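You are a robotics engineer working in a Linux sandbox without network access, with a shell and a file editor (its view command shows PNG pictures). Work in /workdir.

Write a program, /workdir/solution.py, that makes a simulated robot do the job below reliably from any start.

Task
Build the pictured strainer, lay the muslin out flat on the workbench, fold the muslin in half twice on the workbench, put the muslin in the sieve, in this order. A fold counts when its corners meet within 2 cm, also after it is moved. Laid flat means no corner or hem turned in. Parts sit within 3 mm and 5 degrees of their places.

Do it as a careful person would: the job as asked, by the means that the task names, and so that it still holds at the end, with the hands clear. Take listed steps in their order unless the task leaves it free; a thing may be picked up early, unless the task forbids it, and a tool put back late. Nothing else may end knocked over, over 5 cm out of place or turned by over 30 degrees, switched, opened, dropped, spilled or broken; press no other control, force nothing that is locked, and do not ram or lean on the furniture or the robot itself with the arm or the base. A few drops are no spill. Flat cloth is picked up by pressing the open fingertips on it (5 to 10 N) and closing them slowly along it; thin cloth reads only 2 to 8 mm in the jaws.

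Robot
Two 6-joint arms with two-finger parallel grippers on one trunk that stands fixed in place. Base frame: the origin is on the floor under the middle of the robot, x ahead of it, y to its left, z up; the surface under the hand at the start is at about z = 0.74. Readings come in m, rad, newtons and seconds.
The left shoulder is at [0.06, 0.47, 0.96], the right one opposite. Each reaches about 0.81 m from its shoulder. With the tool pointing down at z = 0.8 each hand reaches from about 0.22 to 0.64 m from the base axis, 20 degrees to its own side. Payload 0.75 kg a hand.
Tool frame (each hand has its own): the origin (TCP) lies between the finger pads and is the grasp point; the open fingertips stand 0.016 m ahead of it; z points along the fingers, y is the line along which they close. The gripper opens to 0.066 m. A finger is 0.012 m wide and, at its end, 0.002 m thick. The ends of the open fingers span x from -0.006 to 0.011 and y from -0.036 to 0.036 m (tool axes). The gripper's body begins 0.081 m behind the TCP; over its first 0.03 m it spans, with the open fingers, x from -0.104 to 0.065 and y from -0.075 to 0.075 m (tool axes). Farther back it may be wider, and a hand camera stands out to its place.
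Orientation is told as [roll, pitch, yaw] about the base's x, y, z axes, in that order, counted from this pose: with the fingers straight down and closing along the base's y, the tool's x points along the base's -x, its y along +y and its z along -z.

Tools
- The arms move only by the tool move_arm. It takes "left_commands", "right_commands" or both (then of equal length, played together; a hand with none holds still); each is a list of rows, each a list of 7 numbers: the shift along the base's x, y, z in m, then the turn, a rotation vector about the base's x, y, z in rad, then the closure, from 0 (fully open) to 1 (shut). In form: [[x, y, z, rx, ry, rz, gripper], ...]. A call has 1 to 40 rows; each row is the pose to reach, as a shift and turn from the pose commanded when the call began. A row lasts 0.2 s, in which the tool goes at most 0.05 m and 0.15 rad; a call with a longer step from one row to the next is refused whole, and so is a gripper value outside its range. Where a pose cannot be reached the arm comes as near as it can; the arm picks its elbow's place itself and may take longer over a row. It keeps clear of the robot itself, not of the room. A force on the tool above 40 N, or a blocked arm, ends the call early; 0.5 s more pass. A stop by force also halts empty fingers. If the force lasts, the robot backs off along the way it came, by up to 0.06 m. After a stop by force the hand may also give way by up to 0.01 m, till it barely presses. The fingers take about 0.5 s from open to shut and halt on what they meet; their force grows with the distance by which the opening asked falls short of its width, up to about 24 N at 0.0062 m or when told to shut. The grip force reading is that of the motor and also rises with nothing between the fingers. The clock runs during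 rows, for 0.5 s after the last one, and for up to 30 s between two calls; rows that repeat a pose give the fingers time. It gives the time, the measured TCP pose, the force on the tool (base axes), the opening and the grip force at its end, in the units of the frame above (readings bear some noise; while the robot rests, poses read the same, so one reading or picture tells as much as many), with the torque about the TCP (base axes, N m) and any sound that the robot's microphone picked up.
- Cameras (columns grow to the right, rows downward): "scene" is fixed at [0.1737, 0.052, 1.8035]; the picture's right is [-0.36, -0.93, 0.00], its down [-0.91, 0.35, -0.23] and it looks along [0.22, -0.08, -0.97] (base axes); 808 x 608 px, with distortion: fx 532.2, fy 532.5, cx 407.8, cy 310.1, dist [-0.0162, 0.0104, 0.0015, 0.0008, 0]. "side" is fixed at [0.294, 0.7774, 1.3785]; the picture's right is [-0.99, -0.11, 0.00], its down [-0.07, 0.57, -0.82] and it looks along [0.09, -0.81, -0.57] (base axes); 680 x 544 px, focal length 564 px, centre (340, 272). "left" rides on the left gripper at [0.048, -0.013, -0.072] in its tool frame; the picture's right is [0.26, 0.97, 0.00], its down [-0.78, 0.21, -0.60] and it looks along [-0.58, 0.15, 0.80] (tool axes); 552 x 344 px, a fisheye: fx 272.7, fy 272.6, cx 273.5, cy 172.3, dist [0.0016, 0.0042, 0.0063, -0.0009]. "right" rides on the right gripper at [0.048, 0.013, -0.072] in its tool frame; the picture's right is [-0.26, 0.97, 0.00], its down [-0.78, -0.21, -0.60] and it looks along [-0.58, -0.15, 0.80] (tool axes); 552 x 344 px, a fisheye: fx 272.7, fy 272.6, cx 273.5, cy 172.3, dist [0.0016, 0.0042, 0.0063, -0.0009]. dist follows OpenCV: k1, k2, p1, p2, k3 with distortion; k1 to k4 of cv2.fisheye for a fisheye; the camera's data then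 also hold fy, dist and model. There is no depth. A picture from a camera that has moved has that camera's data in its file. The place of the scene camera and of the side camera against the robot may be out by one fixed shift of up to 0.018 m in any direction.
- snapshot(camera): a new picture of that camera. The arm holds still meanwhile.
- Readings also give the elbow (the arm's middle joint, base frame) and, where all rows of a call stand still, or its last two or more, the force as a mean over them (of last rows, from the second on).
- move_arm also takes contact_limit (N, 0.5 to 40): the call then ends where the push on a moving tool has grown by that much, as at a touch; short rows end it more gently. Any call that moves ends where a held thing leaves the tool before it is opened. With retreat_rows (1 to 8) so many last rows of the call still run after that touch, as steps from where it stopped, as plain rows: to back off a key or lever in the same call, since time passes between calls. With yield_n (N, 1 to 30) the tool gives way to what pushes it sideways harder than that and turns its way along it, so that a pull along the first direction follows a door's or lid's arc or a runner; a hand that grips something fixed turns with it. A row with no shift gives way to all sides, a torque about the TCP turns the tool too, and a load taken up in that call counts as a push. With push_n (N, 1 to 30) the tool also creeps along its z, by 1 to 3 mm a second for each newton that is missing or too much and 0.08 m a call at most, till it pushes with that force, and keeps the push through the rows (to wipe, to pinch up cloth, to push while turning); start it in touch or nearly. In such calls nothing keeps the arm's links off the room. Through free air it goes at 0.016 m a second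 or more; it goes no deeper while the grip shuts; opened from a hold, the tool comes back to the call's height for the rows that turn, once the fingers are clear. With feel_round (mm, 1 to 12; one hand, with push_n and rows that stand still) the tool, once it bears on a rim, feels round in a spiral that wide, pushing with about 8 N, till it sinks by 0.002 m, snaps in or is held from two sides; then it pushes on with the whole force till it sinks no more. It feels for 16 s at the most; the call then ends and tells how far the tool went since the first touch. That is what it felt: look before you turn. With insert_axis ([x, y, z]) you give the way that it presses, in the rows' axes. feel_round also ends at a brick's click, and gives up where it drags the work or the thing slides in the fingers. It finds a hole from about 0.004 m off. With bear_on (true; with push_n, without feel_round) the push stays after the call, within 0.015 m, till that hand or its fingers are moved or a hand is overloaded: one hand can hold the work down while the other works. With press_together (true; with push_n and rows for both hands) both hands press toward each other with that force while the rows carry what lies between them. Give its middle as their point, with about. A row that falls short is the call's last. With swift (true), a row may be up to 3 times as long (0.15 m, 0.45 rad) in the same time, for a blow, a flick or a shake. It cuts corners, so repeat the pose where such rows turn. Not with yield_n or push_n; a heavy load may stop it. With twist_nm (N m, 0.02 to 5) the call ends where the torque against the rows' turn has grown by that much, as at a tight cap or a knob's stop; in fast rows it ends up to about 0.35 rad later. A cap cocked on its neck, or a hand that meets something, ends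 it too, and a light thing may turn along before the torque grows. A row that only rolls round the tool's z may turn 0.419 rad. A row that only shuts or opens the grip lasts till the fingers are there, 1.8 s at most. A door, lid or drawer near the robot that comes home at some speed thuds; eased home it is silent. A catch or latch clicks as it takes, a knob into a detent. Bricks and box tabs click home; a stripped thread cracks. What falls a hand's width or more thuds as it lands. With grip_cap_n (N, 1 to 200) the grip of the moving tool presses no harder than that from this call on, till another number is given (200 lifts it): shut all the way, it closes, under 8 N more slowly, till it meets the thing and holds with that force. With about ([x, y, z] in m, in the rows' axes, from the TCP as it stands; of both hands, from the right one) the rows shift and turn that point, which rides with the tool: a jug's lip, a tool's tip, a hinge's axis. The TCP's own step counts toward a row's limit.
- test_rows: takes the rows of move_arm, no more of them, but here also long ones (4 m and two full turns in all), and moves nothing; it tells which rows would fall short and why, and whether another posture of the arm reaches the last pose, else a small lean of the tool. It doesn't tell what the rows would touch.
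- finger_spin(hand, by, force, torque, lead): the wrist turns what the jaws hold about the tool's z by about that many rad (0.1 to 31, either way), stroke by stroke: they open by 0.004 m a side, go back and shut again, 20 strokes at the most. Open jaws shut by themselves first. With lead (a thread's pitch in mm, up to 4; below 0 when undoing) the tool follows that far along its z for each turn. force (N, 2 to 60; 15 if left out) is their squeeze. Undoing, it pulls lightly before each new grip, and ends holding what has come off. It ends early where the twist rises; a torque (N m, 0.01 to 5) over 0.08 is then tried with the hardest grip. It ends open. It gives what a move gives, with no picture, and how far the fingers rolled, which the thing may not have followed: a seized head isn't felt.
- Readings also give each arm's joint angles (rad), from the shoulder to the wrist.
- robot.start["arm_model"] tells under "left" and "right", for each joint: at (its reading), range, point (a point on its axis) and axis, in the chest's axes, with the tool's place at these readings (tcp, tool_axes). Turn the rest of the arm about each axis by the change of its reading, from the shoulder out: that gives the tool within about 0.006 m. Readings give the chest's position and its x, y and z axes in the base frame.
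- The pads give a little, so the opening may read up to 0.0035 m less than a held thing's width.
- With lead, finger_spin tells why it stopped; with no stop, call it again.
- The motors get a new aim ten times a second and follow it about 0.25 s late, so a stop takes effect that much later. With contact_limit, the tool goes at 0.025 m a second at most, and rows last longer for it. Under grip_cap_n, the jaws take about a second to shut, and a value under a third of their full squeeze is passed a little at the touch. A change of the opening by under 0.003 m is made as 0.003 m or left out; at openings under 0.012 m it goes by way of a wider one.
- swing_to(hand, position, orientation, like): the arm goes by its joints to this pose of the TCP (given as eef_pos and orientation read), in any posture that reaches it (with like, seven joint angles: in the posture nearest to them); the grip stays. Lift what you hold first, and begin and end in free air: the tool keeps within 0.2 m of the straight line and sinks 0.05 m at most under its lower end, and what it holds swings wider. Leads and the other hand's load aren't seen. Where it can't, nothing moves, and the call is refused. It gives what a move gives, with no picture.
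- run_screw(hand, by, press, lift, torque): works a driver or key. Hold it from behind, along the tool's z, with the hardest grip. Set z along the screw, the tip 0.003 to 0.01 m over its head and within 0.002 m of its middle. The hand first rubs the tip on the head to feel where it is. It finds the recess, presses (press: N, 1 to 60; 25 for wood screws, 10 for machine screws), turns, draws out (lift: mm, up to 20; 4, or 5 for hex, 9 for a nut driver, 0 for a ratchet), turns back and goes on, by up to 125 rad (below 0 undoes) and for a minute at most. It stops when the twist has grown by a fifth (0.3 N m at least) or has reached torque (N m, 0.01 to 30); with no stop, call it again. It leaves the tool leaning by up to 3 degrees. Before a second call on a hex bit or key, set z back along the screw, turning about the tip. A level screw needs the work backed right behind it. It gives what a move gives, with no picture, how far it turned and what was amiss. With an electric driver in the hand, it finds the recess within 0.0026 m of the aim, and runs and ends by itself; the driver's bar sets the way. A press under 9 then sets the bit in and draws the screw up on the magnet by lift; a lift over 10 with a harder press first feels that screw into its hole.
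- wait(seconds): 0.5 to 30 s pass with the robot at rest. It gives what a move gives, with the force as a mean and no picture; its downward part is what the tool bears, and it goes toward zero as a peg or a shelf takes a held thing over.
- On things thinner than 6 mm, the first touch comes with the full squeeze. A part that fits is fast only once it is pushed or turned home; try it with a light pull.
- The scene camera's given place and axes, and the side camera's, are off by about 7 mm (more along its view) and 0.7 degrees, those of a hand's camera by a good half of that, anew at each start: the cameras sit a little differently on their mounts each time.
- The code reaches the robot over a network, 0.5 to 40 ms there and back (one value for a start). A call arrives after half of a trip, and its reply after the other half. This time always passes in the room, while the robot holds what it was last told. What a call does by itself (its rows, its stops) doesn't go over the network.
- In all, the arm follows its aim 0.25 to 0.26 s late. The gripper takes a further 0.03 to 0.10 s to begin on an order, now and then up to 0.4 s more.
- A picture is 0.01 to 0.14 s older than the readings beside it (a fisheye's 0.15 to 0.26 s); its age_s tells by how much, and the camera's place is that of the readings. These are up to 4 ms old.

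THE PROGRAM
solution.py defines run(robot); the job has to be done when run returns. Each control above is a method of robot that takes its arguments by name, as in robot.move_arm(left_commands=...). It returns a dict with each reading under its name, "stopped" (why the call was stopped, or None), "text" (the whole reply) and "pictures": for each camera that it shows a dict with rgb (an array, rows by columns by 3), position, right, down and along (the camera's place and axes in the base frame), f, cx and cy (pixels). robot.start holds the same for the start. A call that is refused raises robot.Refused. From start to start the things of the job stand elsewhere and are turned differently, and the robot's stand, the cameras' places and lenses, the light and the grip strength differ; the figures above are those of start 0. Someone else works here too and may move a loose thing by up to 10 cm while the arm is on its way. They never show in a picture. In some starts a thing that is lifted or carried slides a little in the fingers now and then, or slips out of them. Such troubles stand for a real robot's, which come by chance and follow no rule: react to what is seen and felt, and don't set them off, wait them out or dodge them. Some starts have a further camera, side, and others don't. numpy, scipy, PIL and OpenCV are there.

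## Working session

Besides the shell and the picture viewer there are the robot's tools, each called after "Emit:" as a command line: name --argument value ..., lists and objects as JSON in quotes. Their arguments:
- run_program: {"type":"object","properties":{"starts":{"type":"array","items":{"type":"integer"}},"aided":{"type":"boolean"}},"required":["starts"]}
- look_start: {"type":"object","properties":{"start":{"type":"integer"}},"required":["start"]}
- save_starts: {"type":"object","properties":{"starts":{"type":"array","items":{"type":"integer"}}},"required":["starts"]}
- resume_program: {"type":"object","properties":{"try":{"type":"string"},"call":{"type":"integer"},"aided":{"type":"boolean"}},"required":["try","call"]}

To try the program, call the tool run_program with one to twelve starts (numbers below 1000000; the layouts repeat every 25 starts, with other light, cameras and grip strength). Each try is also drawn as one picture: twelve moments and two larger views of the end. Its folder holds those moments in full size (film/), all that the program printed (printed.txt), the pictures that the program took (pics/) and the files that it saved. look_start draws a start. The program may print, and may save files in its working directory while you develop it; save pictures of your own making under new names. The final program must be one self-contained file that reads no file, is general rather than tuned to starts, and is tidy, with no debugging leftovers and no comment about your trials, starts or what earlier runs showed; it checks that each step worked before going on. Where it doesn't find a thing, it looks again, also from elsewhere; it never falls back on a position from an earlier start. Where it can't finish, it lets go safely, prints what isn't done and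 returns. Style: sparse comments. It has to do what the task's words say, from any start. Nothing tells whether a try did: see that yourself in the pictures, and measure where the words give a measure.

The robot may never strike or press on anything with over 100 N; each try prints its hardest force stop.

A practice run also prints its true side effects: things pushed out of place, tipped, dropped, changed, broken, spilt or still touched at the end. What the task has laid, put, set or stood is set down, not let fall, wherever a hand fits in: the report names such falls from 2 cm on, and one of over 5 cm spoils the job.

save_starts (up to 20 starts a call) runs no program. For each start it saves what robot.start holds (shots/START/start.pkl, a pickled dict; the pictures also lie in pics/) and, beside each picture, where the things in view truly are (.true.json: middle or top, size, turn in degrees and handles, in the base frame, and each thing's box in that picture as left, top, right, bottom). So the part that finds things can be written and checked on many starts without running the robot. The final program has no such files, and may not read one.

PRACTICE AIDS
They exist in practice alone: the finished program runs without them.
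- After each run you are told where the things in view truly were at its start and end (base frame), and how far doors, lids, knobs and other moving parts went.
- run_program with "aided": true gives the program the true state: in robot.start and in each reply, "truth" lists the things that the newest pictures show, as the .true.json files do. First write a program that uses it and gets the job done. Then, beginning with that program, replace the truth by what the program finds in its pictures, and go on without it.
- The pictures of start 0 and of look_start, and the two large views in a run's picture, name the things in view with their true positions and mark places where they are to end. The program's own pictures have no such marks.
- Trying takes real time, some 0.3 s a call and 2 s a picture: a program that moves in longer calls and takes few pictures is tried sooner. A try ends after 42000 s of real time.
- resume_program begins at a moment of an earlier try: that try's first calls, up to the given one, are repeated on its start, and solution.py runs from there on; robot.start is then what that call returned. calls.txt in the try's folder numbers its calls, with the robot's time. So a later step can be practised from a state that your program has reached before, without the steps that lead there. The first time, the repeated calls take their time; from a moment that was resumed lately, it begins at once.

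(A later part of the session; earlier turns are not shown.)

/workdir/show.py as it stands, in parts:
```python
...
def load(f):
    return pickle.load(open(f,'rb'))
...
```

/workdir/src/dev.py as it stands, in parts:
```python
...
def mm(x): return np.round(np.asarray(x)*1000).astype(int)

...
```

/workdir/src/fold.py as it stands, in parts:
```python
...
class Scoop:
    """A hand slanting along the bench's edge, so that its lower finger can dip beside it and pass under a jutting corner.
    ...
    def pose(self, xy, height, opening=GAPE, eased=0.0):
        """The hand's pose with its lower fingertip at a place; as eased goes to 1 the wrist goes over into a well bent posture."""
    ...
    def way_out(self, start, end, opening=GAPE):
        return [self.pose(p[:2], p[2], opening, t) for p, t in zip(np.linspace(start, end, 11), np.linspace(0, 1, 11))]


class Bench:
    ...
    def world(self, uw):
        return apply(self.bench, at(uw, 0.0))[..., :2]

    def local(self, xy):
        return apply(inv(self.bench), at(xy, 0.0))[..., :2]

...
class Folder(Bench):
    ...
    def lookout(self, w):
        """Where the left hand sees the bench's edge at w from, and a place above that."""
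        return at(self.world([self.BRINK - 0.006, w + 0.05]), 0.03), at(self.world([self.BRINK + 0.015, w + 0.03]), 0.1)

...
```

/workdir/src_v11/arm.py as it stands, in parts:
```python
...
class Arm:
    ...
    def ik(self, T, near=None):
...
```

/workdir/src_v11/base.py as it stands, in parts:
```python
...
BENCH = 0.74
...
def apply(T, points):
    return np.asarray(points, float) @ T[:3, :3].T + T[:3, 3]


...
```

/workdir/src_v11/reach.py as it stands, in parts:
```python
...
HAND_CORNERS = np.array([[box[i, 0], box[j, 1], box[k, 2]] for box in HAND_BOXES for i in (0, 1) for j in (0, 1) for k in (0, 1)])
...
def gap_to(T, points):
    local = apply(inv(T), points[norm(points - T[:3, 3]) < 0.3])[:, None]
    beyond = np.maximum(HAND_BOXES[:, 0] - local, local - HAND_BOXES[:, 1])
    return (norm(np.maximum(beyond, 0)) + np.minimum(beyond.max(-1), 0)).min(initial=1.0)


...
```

```bash
cd /workdir && cat > mock3_stages.py <<'EOF'
w=min(f.local(f.home)[1], f.EDGE - 0.048);arm=f.left;P()
import re
from scipy.interpolate import RBFInterpolator
D=pickle.load(open('/workdir/runs/064_start13/probe.pkl','rb'));X=[];Y=[]
feat=lambda T:np.r_[T[0,:3],T[2,:3],T[2,3]*5,T[1,3]]
for y,s,r,sw,h,poses,t in D:
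    m=re.search(r'\(row (\d+): ([^;]*); short by ([\d.]+)',t)
    if m and 'body' in m[2] and int(m[1])>8: T=poses[int(m[1])-1];X.append(feat(T));Y.append(T[0,3]+float(m[3]))
lim=RBFInterpolator(np.array(X),np.array(Y),smoothing=1e-3)
for slant in (.52,.6,.7,.8):
  for yaw,roll in ((0,.16),(.1,.24),(.2,.32),(.3,.32),(.3,.48),(.5,.48),(.5,.64)):
    scoop=Scoop(arm, f.world([f.BRINK, w - 0.01]), f.ahead,yaw,slant,roll)
    outer, inner = f.world([[f.BRINK - scoop.out - 0.001, w + d] for d in (0.016, -0.026)])
    poses = scoop.way_out(*f.lookout(w))[::-1]+[scoop.pose(outer, -scoop.dip), scoop.pose(inner, -scoop.dip), scoop.pose(inner + 0.008 * f.ahead, 0.004, 0)]
    body = np.vstack([apply(T, HAND_CORNERS[16:]) for T in poses[-3:]])
    P(scoop.angles,mm([scoop.out,scoop.dip]),'bench',mm(np.maximum(body[:,2]-BENCH-.011,f.BRINK-.012-f.local(body)[:,0]).min()),'obs',mm(min(gap_to(T,f.hands.obstacles) for T in poses)),'j2',round(max(arm.ik(T)[1] for T in poses),2),'plate',mm([T[0,3]-lim([feat(T)])[0] for T in poses[-4:]]))
EOF
python3 mock3.py 9 | tr -s ' '; cp mock3_main.py mock3_stages.py
```

```text
9 [-212 -142] room
[0. 0.52 0.16] [20 13] bench 33 obs 45 j2 1.43 plate [ 32 -7 -21 -5]
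[0.1 0.52 0.24] [20 13] bench 30 obs 43 j2 1.43 plate [ 32 1 -14 -2]
[0.2 0.52 0.32] [20 12] bench 20 obs 35 j2 1.45 plate [30 5 -4 0]
[0.3 0.52 0.32] [18 12] bench 17 obs 32 j2 1.32 plate [24 4 -5 -3]
[0.3 0.52 0.48] [21 10] bench 0 obs 22 j2 1.38 plate [31 11 5 2]
[0.5 0.52 0.48] [17 10] bench 0 obs 7 j2 1.24 plate [19 5 3 -7]
[0.5 0.52 0.64] [19 7] bench -18 obs -3 j2 1.26 plate [26 10 7 -4]
[0. 0.6 0.16] [25 18] bench 18 obs 43 j2 1.29 plate [ 31 -18 -25 -13]
[0.1 0.6 0.24] [25 17] bench 14 obs 41 j2 1.28 plate [ 28 -11 -19 -12]
[0.2 0.6 0.32] [24 16] bench 11 obs 29 j2 1.27 plate [ 25 -2 -10 -8]
[0.3 0.6 0.32] [21 16] bench 11 obs 20 j2 1.22 plate [19 -1 -8 -9]
[0.3 0.6 0.48] [25 14] bench -6 obs 11 j2 1.26 plate [25 5 1 -4]
[0.5 0.6 0.48] [19 14] bench -7 obs 1 j2 1.17 plate [ 14 0 -1 -12]
[0.5 0.6 0.64] [22 11] bench -25 obs -10 j2 1.19 plate [ 21 3 1 -11]
[0. 0.7 0.16] [33 23] bench 4 obs 39 j2 1.19 plate [ 30 -29 -35 -24]
[0.1 0.7 0.24] [32 22] bench 1 obs 27 j2 1.19 plate [ 25 -21 -28 -21]
[0.2 0.7 0.32] [31 21] bench -2 obs 13 j2 1.18 plate [ 20 -12 -20 -18]
[0.3 0.7 0.32] [25 21] bench -3 obs 6 j2 1.15 plate [ 14 -8 -16 -17]
[0.3 0.7 0.48] [30 19] bench -16 obs -4 j2 1.18 plate [ 19 -1 -6 -11]
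[0.5 0.7 0.48] [21 19] bench -17 obs -10 j2 1.12 plate [ 9 -6 -8 -18]
[0.5 0.7 0.64] [27 15] bench -34 obs -19 j2 1.14 plate [ 14 -6 -7 -20]
[0. 0.8 0.16] [37 27] bench -10 obs 25 j2 1.15 plate [ 28 -36 -41 -30]
[0.1 0.8 0.24] [33 27] bench -13 obs 13 j2 1.15 plate [ 23 -26 -32 -26]
[0.2 0.8 0.32] [32 26] bench -8 obs 0 j2 1.14 plate [ 17 -18 -25 -24]
[0.3 0.8 0.32] [28 26] bench -9 obs -4 j2 1.12 plate [ 12 -16 -23 -25]
[0.3 0.8 0.48] [34 23] bench -26 obs -12 j2 1.14 plate [ 15 -7 -13 -19]
[0.5 0.8 0.48] [22 23] bench -26 obs -11 j2 1.1 plate [ 2 -12 -13 -24]
[0.5 0.8 0.64] [25 19] bench -43 obs -20 j2 1.12 plate [ 8 -9 -10 -23]
 t1
```

```bash
cd /workdir; ls; wc -l src/*.py
```

```text
__pycache__
big.pkl
bl.sh
cl.sh
corners.npy
crops.py
devlib.py
e1.py
e2.py
e3.py
e4.py
e5.py
e6.py
e7.py
e8.py
ed.py
fake.py
flib.py
hands.py
heaps.pkl
last.sh
lg.sh
m3.sh
mk.sh
mock.py
mock2.py
mock3.py
mock3_all.py
mock3_main.py
mock3_one.py
mock3_stages.py
mock3_stages_old.py
pics
raw.py
rl.sh
runs
sheet.py
shots
show.py
smoke.py
smokeb.py
solution.py
src
src_v1
src_v10
src_v11
src_v2
src_v3
src_v4
src_v5
src_v6
src_v7
src_v8
src_v9
st.py
start0
states
t1.py
t10.py
t11.py
t12.py
t13.py
t14.py
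t15.py
t16.py
t17.py
t18.py
t2.py
t20.py
t21.py
t22.py
t23.py
t24.py
t25.py
t26.py
t27.py
t28.py
t29.py
t3.py
t30.py
t31.py
t32.py
t33.py
t34.py
t35.py
t36.py
t37.py
t38.py
t39.py
t4.py
t40.py
t41.py
t42.py
t43.py
t44.py
t45.py
t46.py
t47.py
t48.py
t49.py
t5.py
t50.py
t51.py
t52.py
t53.py
t54.py
t55.py
t56.py
t57.py
t6.py
t7.py
t8.py
t9.py
tags.py
tr.py
v
w.pkl
   306 src/arm.py
    62 src/arm0.py
   161 src/base.py
   406 src/build.py
   124 src/calib.py
   154 src/cloth.py
   161 src/dev.py
   177 src/edges.py
    34 src/exp1.py
    33 src/exp10.py
    16 src/exp11.py
    67 src/exp12.py
    31 src/exp13.py
    25 src/exp14.py
    68 src/exp15.py
    85 src/exp16.py
     5 src/exp17.py
    26 src/exp18.py
    27 src/exp19.py
    24 src/exp2.py
    16 src/exp20.py
    14 src/exp21.py
    30 src/exp22.py
    13 src/exp23.py
    27 src/exp24.py
    34 src/exp25.py
    10 src/exp26.py
    31 src/exp27.py
    26 src/exp28.py
    14 src/exp29.py
    18 src/exp3.py
    11 src/exp30.py
    16 src/exp4.py
    13 src/exp5.py
    20 src/exp6.py
     9 src/exp7.py
    67 src/exp8.py
    37 src/exp9.py
   663 src/fold.py
   464 src/fold_gather.py
   192 src/fold_old.py
   521 src/fold_roll.py
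    54 src/job.py
   192 src/parts.py
   172 src/reach.py
  4656 total
```

```bash
cd /workdir; sed -n 1,420p src/fold.py
```

```text
class Slip(Exception):
    pass


class Pinch:
    """Where the fingertips press, counted from the hem inward; how much lower the outer one stands; the force; the inner one's share of the closing."""

    def __init__(self, outer, inner, lower, force=7.0, share=0.0):
        self.inner, self.gap, self.rock, self.force, self.share = inner, inner - outer, -lower / (inner - outer), force, share


AT_HEM = [Pinch(-0.006, 0.024, 0.0006), Pinch(-0.007, 0.028, 0.0013), Pinch(-0.009, 0.038, 0.002)]
TOP_LAYER = [Pinch(0.01, depth, 0.0, 7.0, 0.5) for depth in (0.038, 0.044, 0.054)]
BOTH_LAYERS = [Pinch(-0.004, depth, 0.0003, 12.0) for depth in (0.034, 0.042)]
GYRATION = 0.146
WIPES = [Pinch(depth - 0.064, depth, -0.004, 5.0) for depth in (0.08, 0.058)]


class Grip:
    """How a hand pinched the cloth: where, its lean, and its closing line's skew to the normal of the held edge."""

    def __init__(self, arm, T, p, e, normal):
        (yaw, tilt), bearing = yaw_and_tilt(T), arm.bearing(p)
        self.p, self.e, self.normal = p, e, normal
        self.skew = wrap(heading(e) - heading(normal))
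        self.yaw, self.lean, self.rock = bearing + wrap(yaw - bearing) - self.skew, tilt @ toward(yaw), tilt @ toward(yaw + np.pi / 2)

    def face(self, normal):
        self.yaw, self.normal = self.yaw + wrap(heading(normal) - heading(self.normal)), normal

    def attitude(self, way=None):
        """Yaw and tilt that leave the cloth untwisted while it hangs, or while it runs from the fingers along a way."""
        if way is None:
            return self.yaw, self.lean * toward(self.yaw) + np.clip(self.skew, -1.2, 1.2) * turned(self.normal, np.pi / 2)
        skew = self.skew * np.sign(way @ self.normal)
        self.e = turned(way, np.clip(skew, -0.5, 0.5))
        return self.yaw + skew, turned(np.array([self.lean, self.rock]), self.yaw + skew)


class Scoop:
    """A hand slanting along the bench's edge, so that its lower finger can dip beside it and pass under a jutting corner.

    The wrist may be nearly straight in this stance, so its joints are held still."""
    BITE, DROOP, STACK, ASKEW = 0.026, 0.009, 0.019, 0.35
    FINGER = np.array([[x * (0.0065 + 0.42 * back), y * (0.002 + 0.28 * back), -back] for x in (-1, 1) for y in (0, 1) for back in np.arange(0, 0.06, 0.002)])

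    def __init__(self, arm, place, ahead, yaw, slant, roll):
        R = spin(2, yaw) @ spin(1, roll) @ rot([-slant, 0, 0]) @ DOWN
        self.arm, self.R, self.dip = arm, spin(2, heading(ahead)) @ R, min(-GAPE * R[2, 1] - self.STACK, self.DROOP - self.BITE * R[2, 2])
        finger, bite = self.FINGER @ R.T, (self.DROOP - self.dip) / R[2, 2]
        self.out, self.under = finger[finger[:, 2] < self.dip, 0].max() + 0.002, 0.02 * self.ASKEW - bite * R[1, 2]
        self.jut = DEV['jut'] + 0.6 * max(self.out - 0.015, 0)
        self.q = arm.ik(self.placed(self.R, place - self.out * ahead, -self.dip))
        self.cost = 0.3 * self.out + 0.6 * max(self.out - 0.015, 0) - bite + 0.01 * (roll + abs(yaw - 0.6) - slant)
        self.angles = np.round([yaw, slant, roll], 2)

    @staticmethod
    def placed(R, xy, height, opening=GAPE):
        return frame(R, at(xy, BENCH + height) - R @ [0, opening / 2, TIP])

    def pose(self, xy, height, opening=GAPE, eased=0.0):
        """The hand's pose with its lower fingertip at a place; as eased goes to 1 the wrist goes over into a well bent posture."""
        q = self.q.copy()
        roll, pitch = np.interp(eased, [0, 0.3, 1], [q[3], q[3], 0]), np.interp(eased, [0, 0.3, 1], [q[4], max(q[4], 0.25), 0.5])
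        q[3:] = roll, pitch, q[3] + q[5] - roll
        for _ in range(10):
            q[:3] = (q + self.arm.ik(self.placed(self.arm.fk(q)[:3, :3], xy, height, opening)))[:3] / 2
        return self.arm.fk(q)

    def way_out(self, start, end, opening=GAPE):
        return [self.pose(p[:2], p[2], opening, t) for p, t in zip(np.linspace(start, end, 11), np.linspace(0, 1, 11))]


class Bench:
    """The free part of the bench: finds the muslin on it, and pinches, leads, drags and smooths it."""
    NEAR, FAR, EDGE, END = -0.232, 0.17, -0.12, -0.55
    BRINK, THICK = -0.239, 0.028

    def __init__(self, job):
        self.job, self.rig = job, job.rig
        self.left, self.right = job.rig.arms
        self.bench = job.board @ inv(BOARD_FROM_STAND)
        self.ahead, self.leftward = self.bench[:2, 0], self.bench[:2, 1]
        self.plan = Plan(self.bench[:2, 3] + [-0.34, -0.66], self.bench[:2, 3] + [0.28, -0.02], 0.001)
        u, w = self.local(self.plan.grid()).transpose(2, 0, 1)
        self.zone = (u > self.NEAR) & (u < self.FAR) & (w < self.EDGE) & (w > self.END)
        self.hands = Hands(self.rig, self.obstacles())
        self.home, self.grips = self.choose_home(), {}

    def world(self, uw):
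        return apply(self.bench, at(uw, 0.0))[..., :2]

    def local(self, xy):
        return apply(inv(self.bench), at(xy, 0.0))[..., :2]

    def strainer(self):
        tall = SEAT - BOARD + SIEVE_TALL
        points = [square(SIEVE, z, STEP, n=16).points for z in (tall, tall - 0.024, tall - 0.048, 0.02)]
        points += [[[a * 0.1, b * 0.1, z] for a, b in CORNERS for z in np.arange(0.03, 0.11, 0.015)]]
        return apply(self.job.stand, np.vstack(points))

    def obstacles(self):
        around = [np.linspace([self.NEAR, self.END, 0.045], [self.FAR, self.END, 0.045], 30), np.linspace([-0.18, -0.06, 0.012], [-0.18, 0.18, 0.012], 16)]
        around += [np.linspace([self.FAR + 0.02 + 0.3 * z, self.END, z], [self.FAR + 0.02 + 0.3 * z, 0.1, z], 40) for z in (0.05, 0.12, 0.19, 0.26)]
        return np.vstack([self.strainer(), apply(self.bench, np.vstack(around))])

    def choose_home(self):
        """Where the muslin's near left corner is to lie, so that both hands get to their places and the scene camera sees all of it."""
        u, w = np.meshgrid(np.arange(self.NEAR + 0.016, -0.16, 0.004), np.arange(self.END + SIDE + 0.04, self.EDGE - 0.02, 0.004))
        A = self.world(np.stack([u, w], -1).reshape(-1, 2))
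        needs = (self.left, 0, 0.68), (self.left, SIDE * self.ahead, 0.775), (self.right, SIDE * self.ahead, 0.69)
        spare = np.min([reach - norm(A + d - arm.shoulder[:2]) for arm, d, reach in needs], 0)
        eye, top = self.rig.scene_pose[:3, 3], self.strainer()
        shadow = self.local(eye + (top - eye) * (BENCH - eye[2]) / (top - eye)[:, 2:])[:, 1].min()
        return A[np.argmax(np.minimum(spare, 0) - 0.1 * norm(A - self.world([-0.19, -0.18])) - np.maximum(0.25 - A[:, 0], 0)
                           - 0.3 * np.clip(w.ravel() + 0.015 - shadow, 0, 0.03))]

    def follow_strainer(self):
        sieve, seen = find_sieve(self.rig.look(None, 'strainer'), SEAT)
        print('strainer', round(seen, 2), mm(self.local(sieve[:2, 3])), round(np.degrees(flat(sieve)[2] - flat(self.bench)[2])))
        if seen > 0.4:
            self.job.stand = level(flat(sieve), BOARD)
            self.hands.obstacles = self.obstacles()

    def make_room(self):
        """Pushes the strainer a little back on its board, by the socket of its near right leg, if the left hand has to lean past it."""
        arm, stand = self.right, self.job.stand
        way = unit(stand[:3, 0] + stand[:3, 1])
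        length = min((0.048 - self.local(stand[:2, 3])[0]) / (way[:2] @ self.ahead), 0.1)
        if length > 0.015 and norm(self.home + 0.15 * self.ahead - self.left.shoulder[:2]) > 0.685:
            socket = apply(stand, [-SOCKET, -SOCKET, 0.02]) - 0.0135 * way
            path = [arm.hold(socket + d * way + z * UP, lean=lean) for d, z, lean in ((-0.06, 0.22, 0.3), (-0.04, 0.12, 0.97), (-0.02, 0.03, 0.97), (-0.012, 0, 0.97))]
            self.rig.go(arm, *path, grip=1 - 0.02 / GAPE)
            self.rig.go(arm, arm.hold(socket + length * way, lean=0.97), step=0.006, gain=0)
            self.rig.go(arm, *path[::-1], self.job.rest(arm))
            self.follow_strainer()
            self.home = self.choose_home()

    def silhouette(self, view, height):
        clear = creamy(view) * (1 - cover(view, self.strainer()))
        mask = largest((self.plan.draw(view, BENCH + height, clear) > 0.5) & self.zone)
        bare = self.plan.draw(view, BENCH + height, green(view))
        return Patch(self.plan, mask, np.maximum(bare, ~self.zone)) if mask is not None and mask.sum() > 2000 else None

    def see(self, tag='', height=0.003):
        """The muslin from the scene camera, or from the right hand's if something hides a part of it."""
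        patch = self.silhouette(self.rig.look(None, tag), height)
        if patch is None or np.sum(~patch.free) > 30:
            middle = self.home + SIDE / 2 * (self.ahead - self.leftward)
            self.rig.go(self.right, peer(self.right, at(middle - 0.1 * toward(self.right.bearing(middle)), BENCH + 0.47), at(middle, BENCH)), step=0.048, grip=0.0)
            patch = self.silhouette(self.rig.look(self.right, 'overview'), height) or patch
        if patch is None:
            raise Failure('the muslin is not on the free part of the bench')
        return patch

    def close_up(self, arm, xy, tag='above'):
        view, plan = self.rig.look(arm, tag), Plan(xy - 0.06, xy + 0.06, 0.0005)
        cloth, bare = (plan.draw(view, BENCH + 0.002, layer * (1 - fingers(view))) for layer in (creamy(view), green(view)))
        mask = largest(cloth > 0.5)
        return Patch(plan, mask, bare) if mask is not None and mask.sum() > 400 else None

    def wish(self, arm, xy, height, yaw=None, lean=0.25, **options):
        """Fingertips over a place, leaning a little away from the other hand."""
        yaw = arm.bearing(xy) if yaw is None else yaw
        return Wish(at(xy, BENCH + height), yaw, lean * np.cos(yaw - self.facing(arm, xy)) * toward(yaw), **options)

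    def facing(self, arm, xy):
        return heading(toward(arm.bearing(xy)) - 0.5 * arm.side * self.leftward)

    def visit(self, poses, height=0.07, **options):
        """Takes empty hands to poses, over the top of whatever is in the way."""
        routes = {}
        for arm, T in poses.items():
            a, b = arm.tip, tip_of(T)
            path = self.local(a + np.linspace(0, 1, 20)[:, None] * (b - a))
            z = BENCH + (0.22 if np.any((path[:, 1] > -0.15) & (path[:, 0] > -0.2)) else height) * (norm((b - a)[:2]) > 0.06)
            routes[arm] = [at(a, max(a[2], z)), at(b, max(b[2], z))], T
        return self.hands.travel(routes, 0.048, **options)

    def withdraw(self, *arms):
        spots = {self.left: self.world([-0.25, 0.11]), self.right: self.world([-0.15, -0.58])}
        poses = self.hands.stances({arm: self.wish(arm, spots[arm], 0.25) for arm in arms or self.rig.arms})
        self.visit(poses, 0.1, grip=0.2)
        for arm, T in poses.items():
            if not arm.synced:
                self.rig.swing(arm, T)

    def aim(self, T, corner, depth):
        """T shifted to where the inner finger is to press near a corner, and the closing line into the cloth."""
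        e = T[:2, 1] * np.sign(T[:2, 1] @ corner.inward + 1e-9)
        return shifted(T, at(corner.p + depth * unit(corner.inward + e) - tip_of(T)[:2], 0.0)), at(e, 0.0)

    def grasps(self, corners, how):
        def work(T, corner):
            T, e = self.aim(T, corner, depth)
            return [shifted(rocked(T, e, how.rock), -d * e) for d in (how.gap / 2, how.share * how.gap)]

        wishes, depth = {}, how.inner
        for arm, c in corners.items():
            turn = np.clip(c.slant, -0.7, 0.7)
            p, facing = c.p + 0.7 * depth * turned(c.inward, turn / 2), self.facing(arm, c.p)
            yaw = facing + wrap(heading(c.inward) + turn - np.pi / 2 - facing, np.pi)
            wishes[arm] = self.wish(arm, p, 0, yaw, 0.0, level=True, turns=(-1.05 - turn, 1.05 - turn), flip=True, work=lambda T, c=c: work(T, c))
        return {arm: self.aim(T, corners[arm], depth) for arm, T in self.hands.stances(wishes, True).items()}

    def can_pinch(self, corners, how=AT_HEM[0]):
        try:
            return bool(self.grasps(corners, how))
        except Failure:
            return False

    def stroke(self, grasps, how, gaps, lift):
        """Presses the fingertips down while they shut or open through these gaps, one of them staying where it is."""
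        gaps = np.r_[[gaps[0]] * 2, gaps, [gaps[-1]] * 3]
        poses = {arm: [shifted(rocked(T, e, how.rock), (g / 2 + how.share * (how.gap - g)) * (how.rock * UP - e)) for g in gaps] for arm, (T, e) in grasps.items()}
        self.rig.move({arm: [shifted(way[0], z * UP) for z in (0.02, 0.005)] for arm, way in poses.items()}, 0.02, grip=1 - gaps[0] / GAPE)
        push = np.r_[0, 0.5, np.ones(len(gaps) - 3), 0.3][:, None] * -how.force * UP
        self.rig.play(poses, {arm: 1 - gaps / GAPE for arm in poses}, {arm: push for arm in poses}, dogged=True)
        self.rig.move({arm: [shifted(way[-1], lift * UP)] for arm, way in poses.items()}, 0.014, dogged=True, gain=0)

    def pinch(self, corners, how, box):
        """Finds each corner again from close by and pinches it; gives the corners as found."""
        grasps, found = self.grasps(corners, how), {}
        self.visit({arm: shifted(T, 0.03 * UP - 0.02 * at(T[:2, 2], 0.0) - 0.7 * how.inner * e) for arm, (T, e) in grasps.items()}, grip=0.2)
        for arm, corner in corners.items():
            near = self.close_up(arm, corner.p + 0.02 * corner.inward)
            found[arm] = near.confirm(corner) if near else corner
            T, e = grasps[arm] = self.aim(grasps[arm][0], found[arm], how.inner)
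            offset = near.align(box, 0.012)[0] - box[0] if near and box is not None else 0
            self.grips[arm] = Grip(arm, T, tip_of(T)[:2] - offset, e[:2], turned(corner.inward, corner.slant))
        self.stroke(grasps, how, np.linspace(how.gap, 0, 7), 0.016)
        dev_pinch(self, grasps, how)
        return found

    def holds(self, arm):
        return arm.grip == 1 and arm.width > DEV['thin']

    def take(self, corners, ways, box=None):
        for how in ways:
            if self.can_pinch(corners, how):
                corners = {arm: c for arm, c in self.pinch(corners, how, box).items() if not self.holds(arm)}
                if not corners:
                    return
                self.release(*corners)
        raise Slip

    def release(self, *arms):
        """Opens the hands away from the cloth, so that its tips fall outward."""
        plans = {}
        for arm in arms:
            outward, slant = at(unit(arm.pose[:2, 1]), 0.0) * -np.sign(arm.pose[:2, 1] @ self.grips[arm].e), abs(arm.pose[2, 1])
            track = np.array([(4, 0), (8, 0), (8, 0), (12, 10), (15, 40)]) + slant * np.array([(0, 5), (0, 10), (15, 12), (20, 0), (20, 0)])
            plans[arm] = [shifted(arm.pose, d * outward + z * UP) for d, z in track / 1000]
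        self.rig.play(plans, {arm: [1 - 0.024 / GAPE] * 5 for arm in arms}, gain=0, dogged=True)

    def slide(self, places, gap=0.064, turn=0.0):
        """Presses the right hand's fingertips on the cloth and slides it over the bench through some places, turning evenly on the way."""
        arm, start = self.right, places[0]
        steps = np.vstack([start] + [np.linspace(a, b, int(norm(b - a) / 0.013) + 2) for a, b in zip(places, places[1:])] + [places[-1]] * 2)
        moves = np.diff(steps, axis=0, prepend=[start])
        turns = turn * np.cumsum(norm(moves)) / (norm(moves).sum() + 1e-6)

        def way(T):
            return [level([*p, a]) @ level([*-start, 0]) @ T for p, a in zip(steps, turns)]

        T = self.hands.stances({arm: self.wish(arm, start, 0.001, heading(self.ahead) + 0.3 - turn, 0.0, level=True, turns=(-0.6, 1.2), work=lambda T: way(T)[::-2])})[arm]
        self.visit({arm: shifted(T, 0.04 * UP)}, grip=1 - gap / GAPE)
        self.rig.go(arm, shifted(T, 0.002 * UP), step=0.015)
        self.rig.play({arm: way(T)}, forces={arm: [-2 * UP, *at(150 * moves[1:-1], -5.0), -UP]}, dogged=True)
        if turn:
            self.rig.play({arm: [shifted(way(T)[-1], at(np.clip(places[-1] - arm.tip[:2], -0.01, 0.01), 0.0))] * 2}, forces={arm: [-4 * UP, -UP]}, dogged=True)
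        print('  slide', len(places), mm(self.local(places[-1]) - self.local(start)), round(np.degrees(turn)), 'miss', mm(self.local(arm.tip[:2]) - self.local(places[-1])))
        self.rig.go(arm, shifted(way(T)[-1], 0.04 * UP), step=0.015, dogged=True, gain=0)

    def lead(self, tracks, way=None, step=0.035, **options):
        """Leads hands that hold cloth through places over the bench; at the end the cloth hangs, or runs along a way."""
        ends = self.hands.stances({arm: Wish(track[-1] + BENCH * UP, *self.grips[arm].attitude(way)) for arm, track in tracks.items()})
        paths = self.hands.route({arm: ([p + BENCH * UP for p in track[:-1]], ends[arm]) for arm, track in tracks.items()})
        strainer = self.strainer()
        room = min(gap_to(between(A, B, t), strainer) for arm, path in paths.items() for A, B in zip([arm.pose, *path], path) for t in (0.33, 0.67, 1))
        if room < 0:
            print('  ROOM', mm(room))
        if room < -0.008 or self.rig.move(paths, step, **options)['stopped'] or not all(map(self.holds, tracks)):
            raise Slip

    def draw(self, starts, along, track, way=None, step=0.03):
        """Leads hands from their starts through steps along a direction and up."""
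        self.lead({arm: [p + at(d * along, h) for d, h in track] for arm, p in starts.items()}, way, step)

    def hoist(self, places):
        """Lifts the held cloth to hang from some places, and lets it come to rest."""
        self.lead({arm: [at(arm.tip, max(arm.tip[2] - BENCH, 0.03)), at(0.6 * arm.tip + 0.4 * p, 0.7 * p[2]), p] for arm, p in places.items()}, rest=4)

    def put_down(self):
        """Draws whatever still hangs from a hand out over the bench toward home, and lets go."""
        arms, diagonal = [arm for arm in self.rig.arms if self.holds(arm)], unit(self.ahead - self.leftward)
        if any(arm.tip[2] > BENCH + 0.045 for arm in arms):
            arm, other = arms[-1], self.rig.other(arms[-1])
            self.rig.jaws({other: 0.04})
            self.withdraw(other)
            track = [arm.tip + 0.05 * UP] + [at(self.home + d * diagonal, BENCH + h) for d, h in ((0.24, 0.37), (0.24, 0.3), (0.04, 0.04))]
            self.hands.travel({arm: (track, self.hands.stances({arm: self.wish(arm, self.home + 0.022 * diagonal, 0.015)})[arm])}, 0.035)
            arms = [arm]
        if arms:
            self.release(*arms)
        self.withdraw()


class Folder(Bench):
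    def pair(self, first, second, hand):
        """Corners for the left and the right hand; hand is 1 if the cloth lies to the left of the edge between them."""
        return {self.left: first.slanted(hand * np.pi / 4), self.right: second.slanted(-hand * np.pi / 4)}

    def take_edge(self, corners, box=None, ways=AT_HEM):
        self.take(corners, ways, box)
        for grip in self.grips.values():
            grip.face(np.sign(corners[self.left].slant) * self.ahead)

    def stretch(self):
        """Draws the hanging cloth taut, moving the right hand out until it trails its command; gives the span to keep."""
        arm, start = self.right, self.right.pose
        room = min(self.local(arm.tip)[1] - self.END - 0.03, 0.36 - norm(self.left.tip - arm.tip))
        for d in np.arange(0.02, room, 0.02):
            self.rig.go(arm, shifted(start, at(-d * self.leftward, 0.0)), step=0.014, gain=0)
            lag = d + (arm.pose - start)[:2, 3] @ self.leftward
            DEV.setdefault('lags', []).append(int(mm(lag)))
            if not all(map(self.holds, self.rig.arms)):
                raise Slip
            if lag > 0.006:
                break
        print('  stretch', DEV.pop('lags', ''), mm(norm(self.left.tip - arm.tip)))
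        return norm(self.left.tip - arm.tip) - 0.004

    def lay(self):
        """Hangs the cloth from both hands and draws it out over the bench toward the robot."""
        first, length = at(self.home + 0.02 * self.ahead - 0.012 * self.leftward, 0.0), SIDE - 0.018
        far = max([length] + [d for d in length + np.arange(0, 0.07, 0.005) if norm(first[:2] + d * self.ahead - self.left.shoulder[:2]) < 0.8
                              and self.local(first)[0] + d < self.FAR - 0.03])
        top, across = first + at(far * self.ahead, length + 0.025), at(-self.leftward, 0.0)
        self.hoist({self.left: top, self.right: top + np.clip(norm(self.left.tip - self.right.tip), 0.19, 0.21) * across})
        span, short = self.stretch(), at(self.left.tip - top, 0.0)
        dev_hang(self)
        track = first + np.array([short + at((far - 0.01) * self.ahead, length), at(0.025 * self.ahead, 0.024), 0.012 * UP])
        self.lead({self.left: track, self.right: track + span * across}, self.ahead, 0.03)

    def drape(self, places):
        """Draws the lower half of the cloth up over the bench's edge; from these places it would hang down to home."""
        out = self.NEAR - 0.024 - self.local(self.home)[0]
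        self.hoist({arm: p + at(out * self.ahead, 0.025) for arm, p in places.items()})
        track = [(out, -0.06), (0.05, -0.075), (0.11, -0.09), (SIDE / 2 + 0.012, -0.095), (SIDE / 2 + 0.004, 0.01 - SIDE / 2)]
        self.draw(places, self.ahead, track, None, 0.025)

    def spread(self, hand, ways):
        """Lays a heap out by two corners. Whichever corner hung lowest lies furthest away afterwards, and is next to the one at home."""
        print('  spread', hand)
        for attempt in range(4):
            patch = self.see('heap', 0.01)
            corners = patch.corners()
            first = max(corners, key=lambda c: c.p @ (0.5 * self.leftward - 0.85 * self.ahead) + 0.012 * c.turn)
            seconds = sorted(corners, key=lambda c: c.p @ (self.leftward if hand > 0 else -self.ahead) - 0.004 * c.turn)
            if not hand:
                self.take({self.right: seconds[0]}, ways)
                self.rig.go(self.right, shifted(self.right.pose, 0.06 * UP))
                break
            for second in seconds[:3 if attempt > 1 and norm(first.p - self.home) < 0.035 else 1]:
                if self.can_pinch(self.pair(first, second, hand), ways[0]):
                    self.take_edge(self.pair(first, second, hand), None, ways)
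                    return self.lay()
            shift = self.home - first.p + 0.02 * first.inward
            shift -= max(self.local(patch.rim + shift)[:, 1].max() + 0.004 - self.EDGE, 0) * self.leftward
            if not attempt and norm(shift) > 0.03:
                start = patch.middle + (0.1 * patch.area / SIDE ** 2 - 0.01) * unit(shift)
                self.slide([start, start + shift], 0.045)
            else:
                self.slide([first.p + 0.022 * first.inward, self.home + 0.012 * (self.ahead - self.leftward)], 0.013)
            self.withdraw(self.right)

    def shove(self, middle, area, shift, turn, lead):
        """Slides and turns the cloth, pressing so far beside its middle that it follows as one piece; gives where points go."""
        def moved(p, t=1.0):
            return middle + t * turned(shift, (t - 1) * turn / 2) + turned(p - middle, t * turn)

        aside = GYRATION * area * turn / (norm(shift) + 1e-6)
        start = middle + turned(np.array([lead, -aside]), heading(shift) - turn / 2)
        self.slide([moved(start, t) for t in np.linspace(0, 1, 2 + int(abs(turn) / 0.2))], np.clip(np.sqrt(area) - 2 * abs(aside) - 0.05, 0.02, 0.064), turn + 1e-6)
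        return moved

    def way_home(self, patch, box, anchor):
        """The shift of the cloth's middle and the turn that square it up, with a point of it at home."""
        turn = wrap(heading(self.ahead - self.leftward) - heading(box[2] - box[0]))
        goal = self.home + max(self.NEAR + 0.024 - self.local(self.home)[0], 0.004) * self.ahead
        goal -= max(self.local(goal + turned(patch.rim - anchor, turn))[:, 1].max() + 0.008 - self.EDGE, 0) * self.leftward
        return goal + turned(patch.middle - anchor, turn) - patch.middle, turn

    def bring_home(self, patch, box):
        """Slides and turns the cloth till the box's first corner is at home; gives its new silhouette and box."""
        for _ in range(7):
            shift, turn = self.way_home(patch, box, patch.tips(box)[0].p)
            if norm(shift) < 0.01 and abs(turn) < 0.06:
                break
            step = turn / np.ceil(abs(turn) / 0.9 + 1e-6)
            least = GYRATION * np.sqrt(patch.area) * abs(step) / 0.37
            shifts = max(norm(shift) * (step == turn), least) * toward(heading(shift) + np.arange(24) * np.pi / 12).T
            u, w = self.local(patch.middle + shifts[:, None] + turned(patch.rim[::5] - patch.middle, step)).T
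            crowding = np.maximum([w - self.EDGE, self.END - w, u - self.FAR, self.BRINK - 0.085 - u], 0).max((0, 1))
            self.shove(patch.middle, patch.area, shifts[np.argmin(norm(shifts - shift) + 4 * crowding)], step, 0.06 - 0.03 * abs(step))
            self.withdraw(self.right)
            patch = self.see('moved')
            box = patch.square(turned(unit(box[0] - box[2]), step))
            print('  moved', round(patch.area / SIDE ** 2, 2), mm(self.local(box[0]) - self.local(self.home)), round(np.degrees(self.way_home(patch, box, box[0])[1])))
        return patch, box

    def iron(self, patch, box, depth):
        """Lets so much of the cloth hang over the bench's edge and draws it home by its far hem; that undoes tucks and pleats."""
        normal = unit((box[2:] - box[:2]).mean(0))
        hem, (shift, turn) = patch.tip(box[2:].mean(0), -normal).p, self.way_home(patch, box, box[0])
        length = np.percentile((hem - patch.rim) @ normal, 85)
        end = patch.middle + shift + turned(hem - 0.035 * normal - patch.middle, turn)
```

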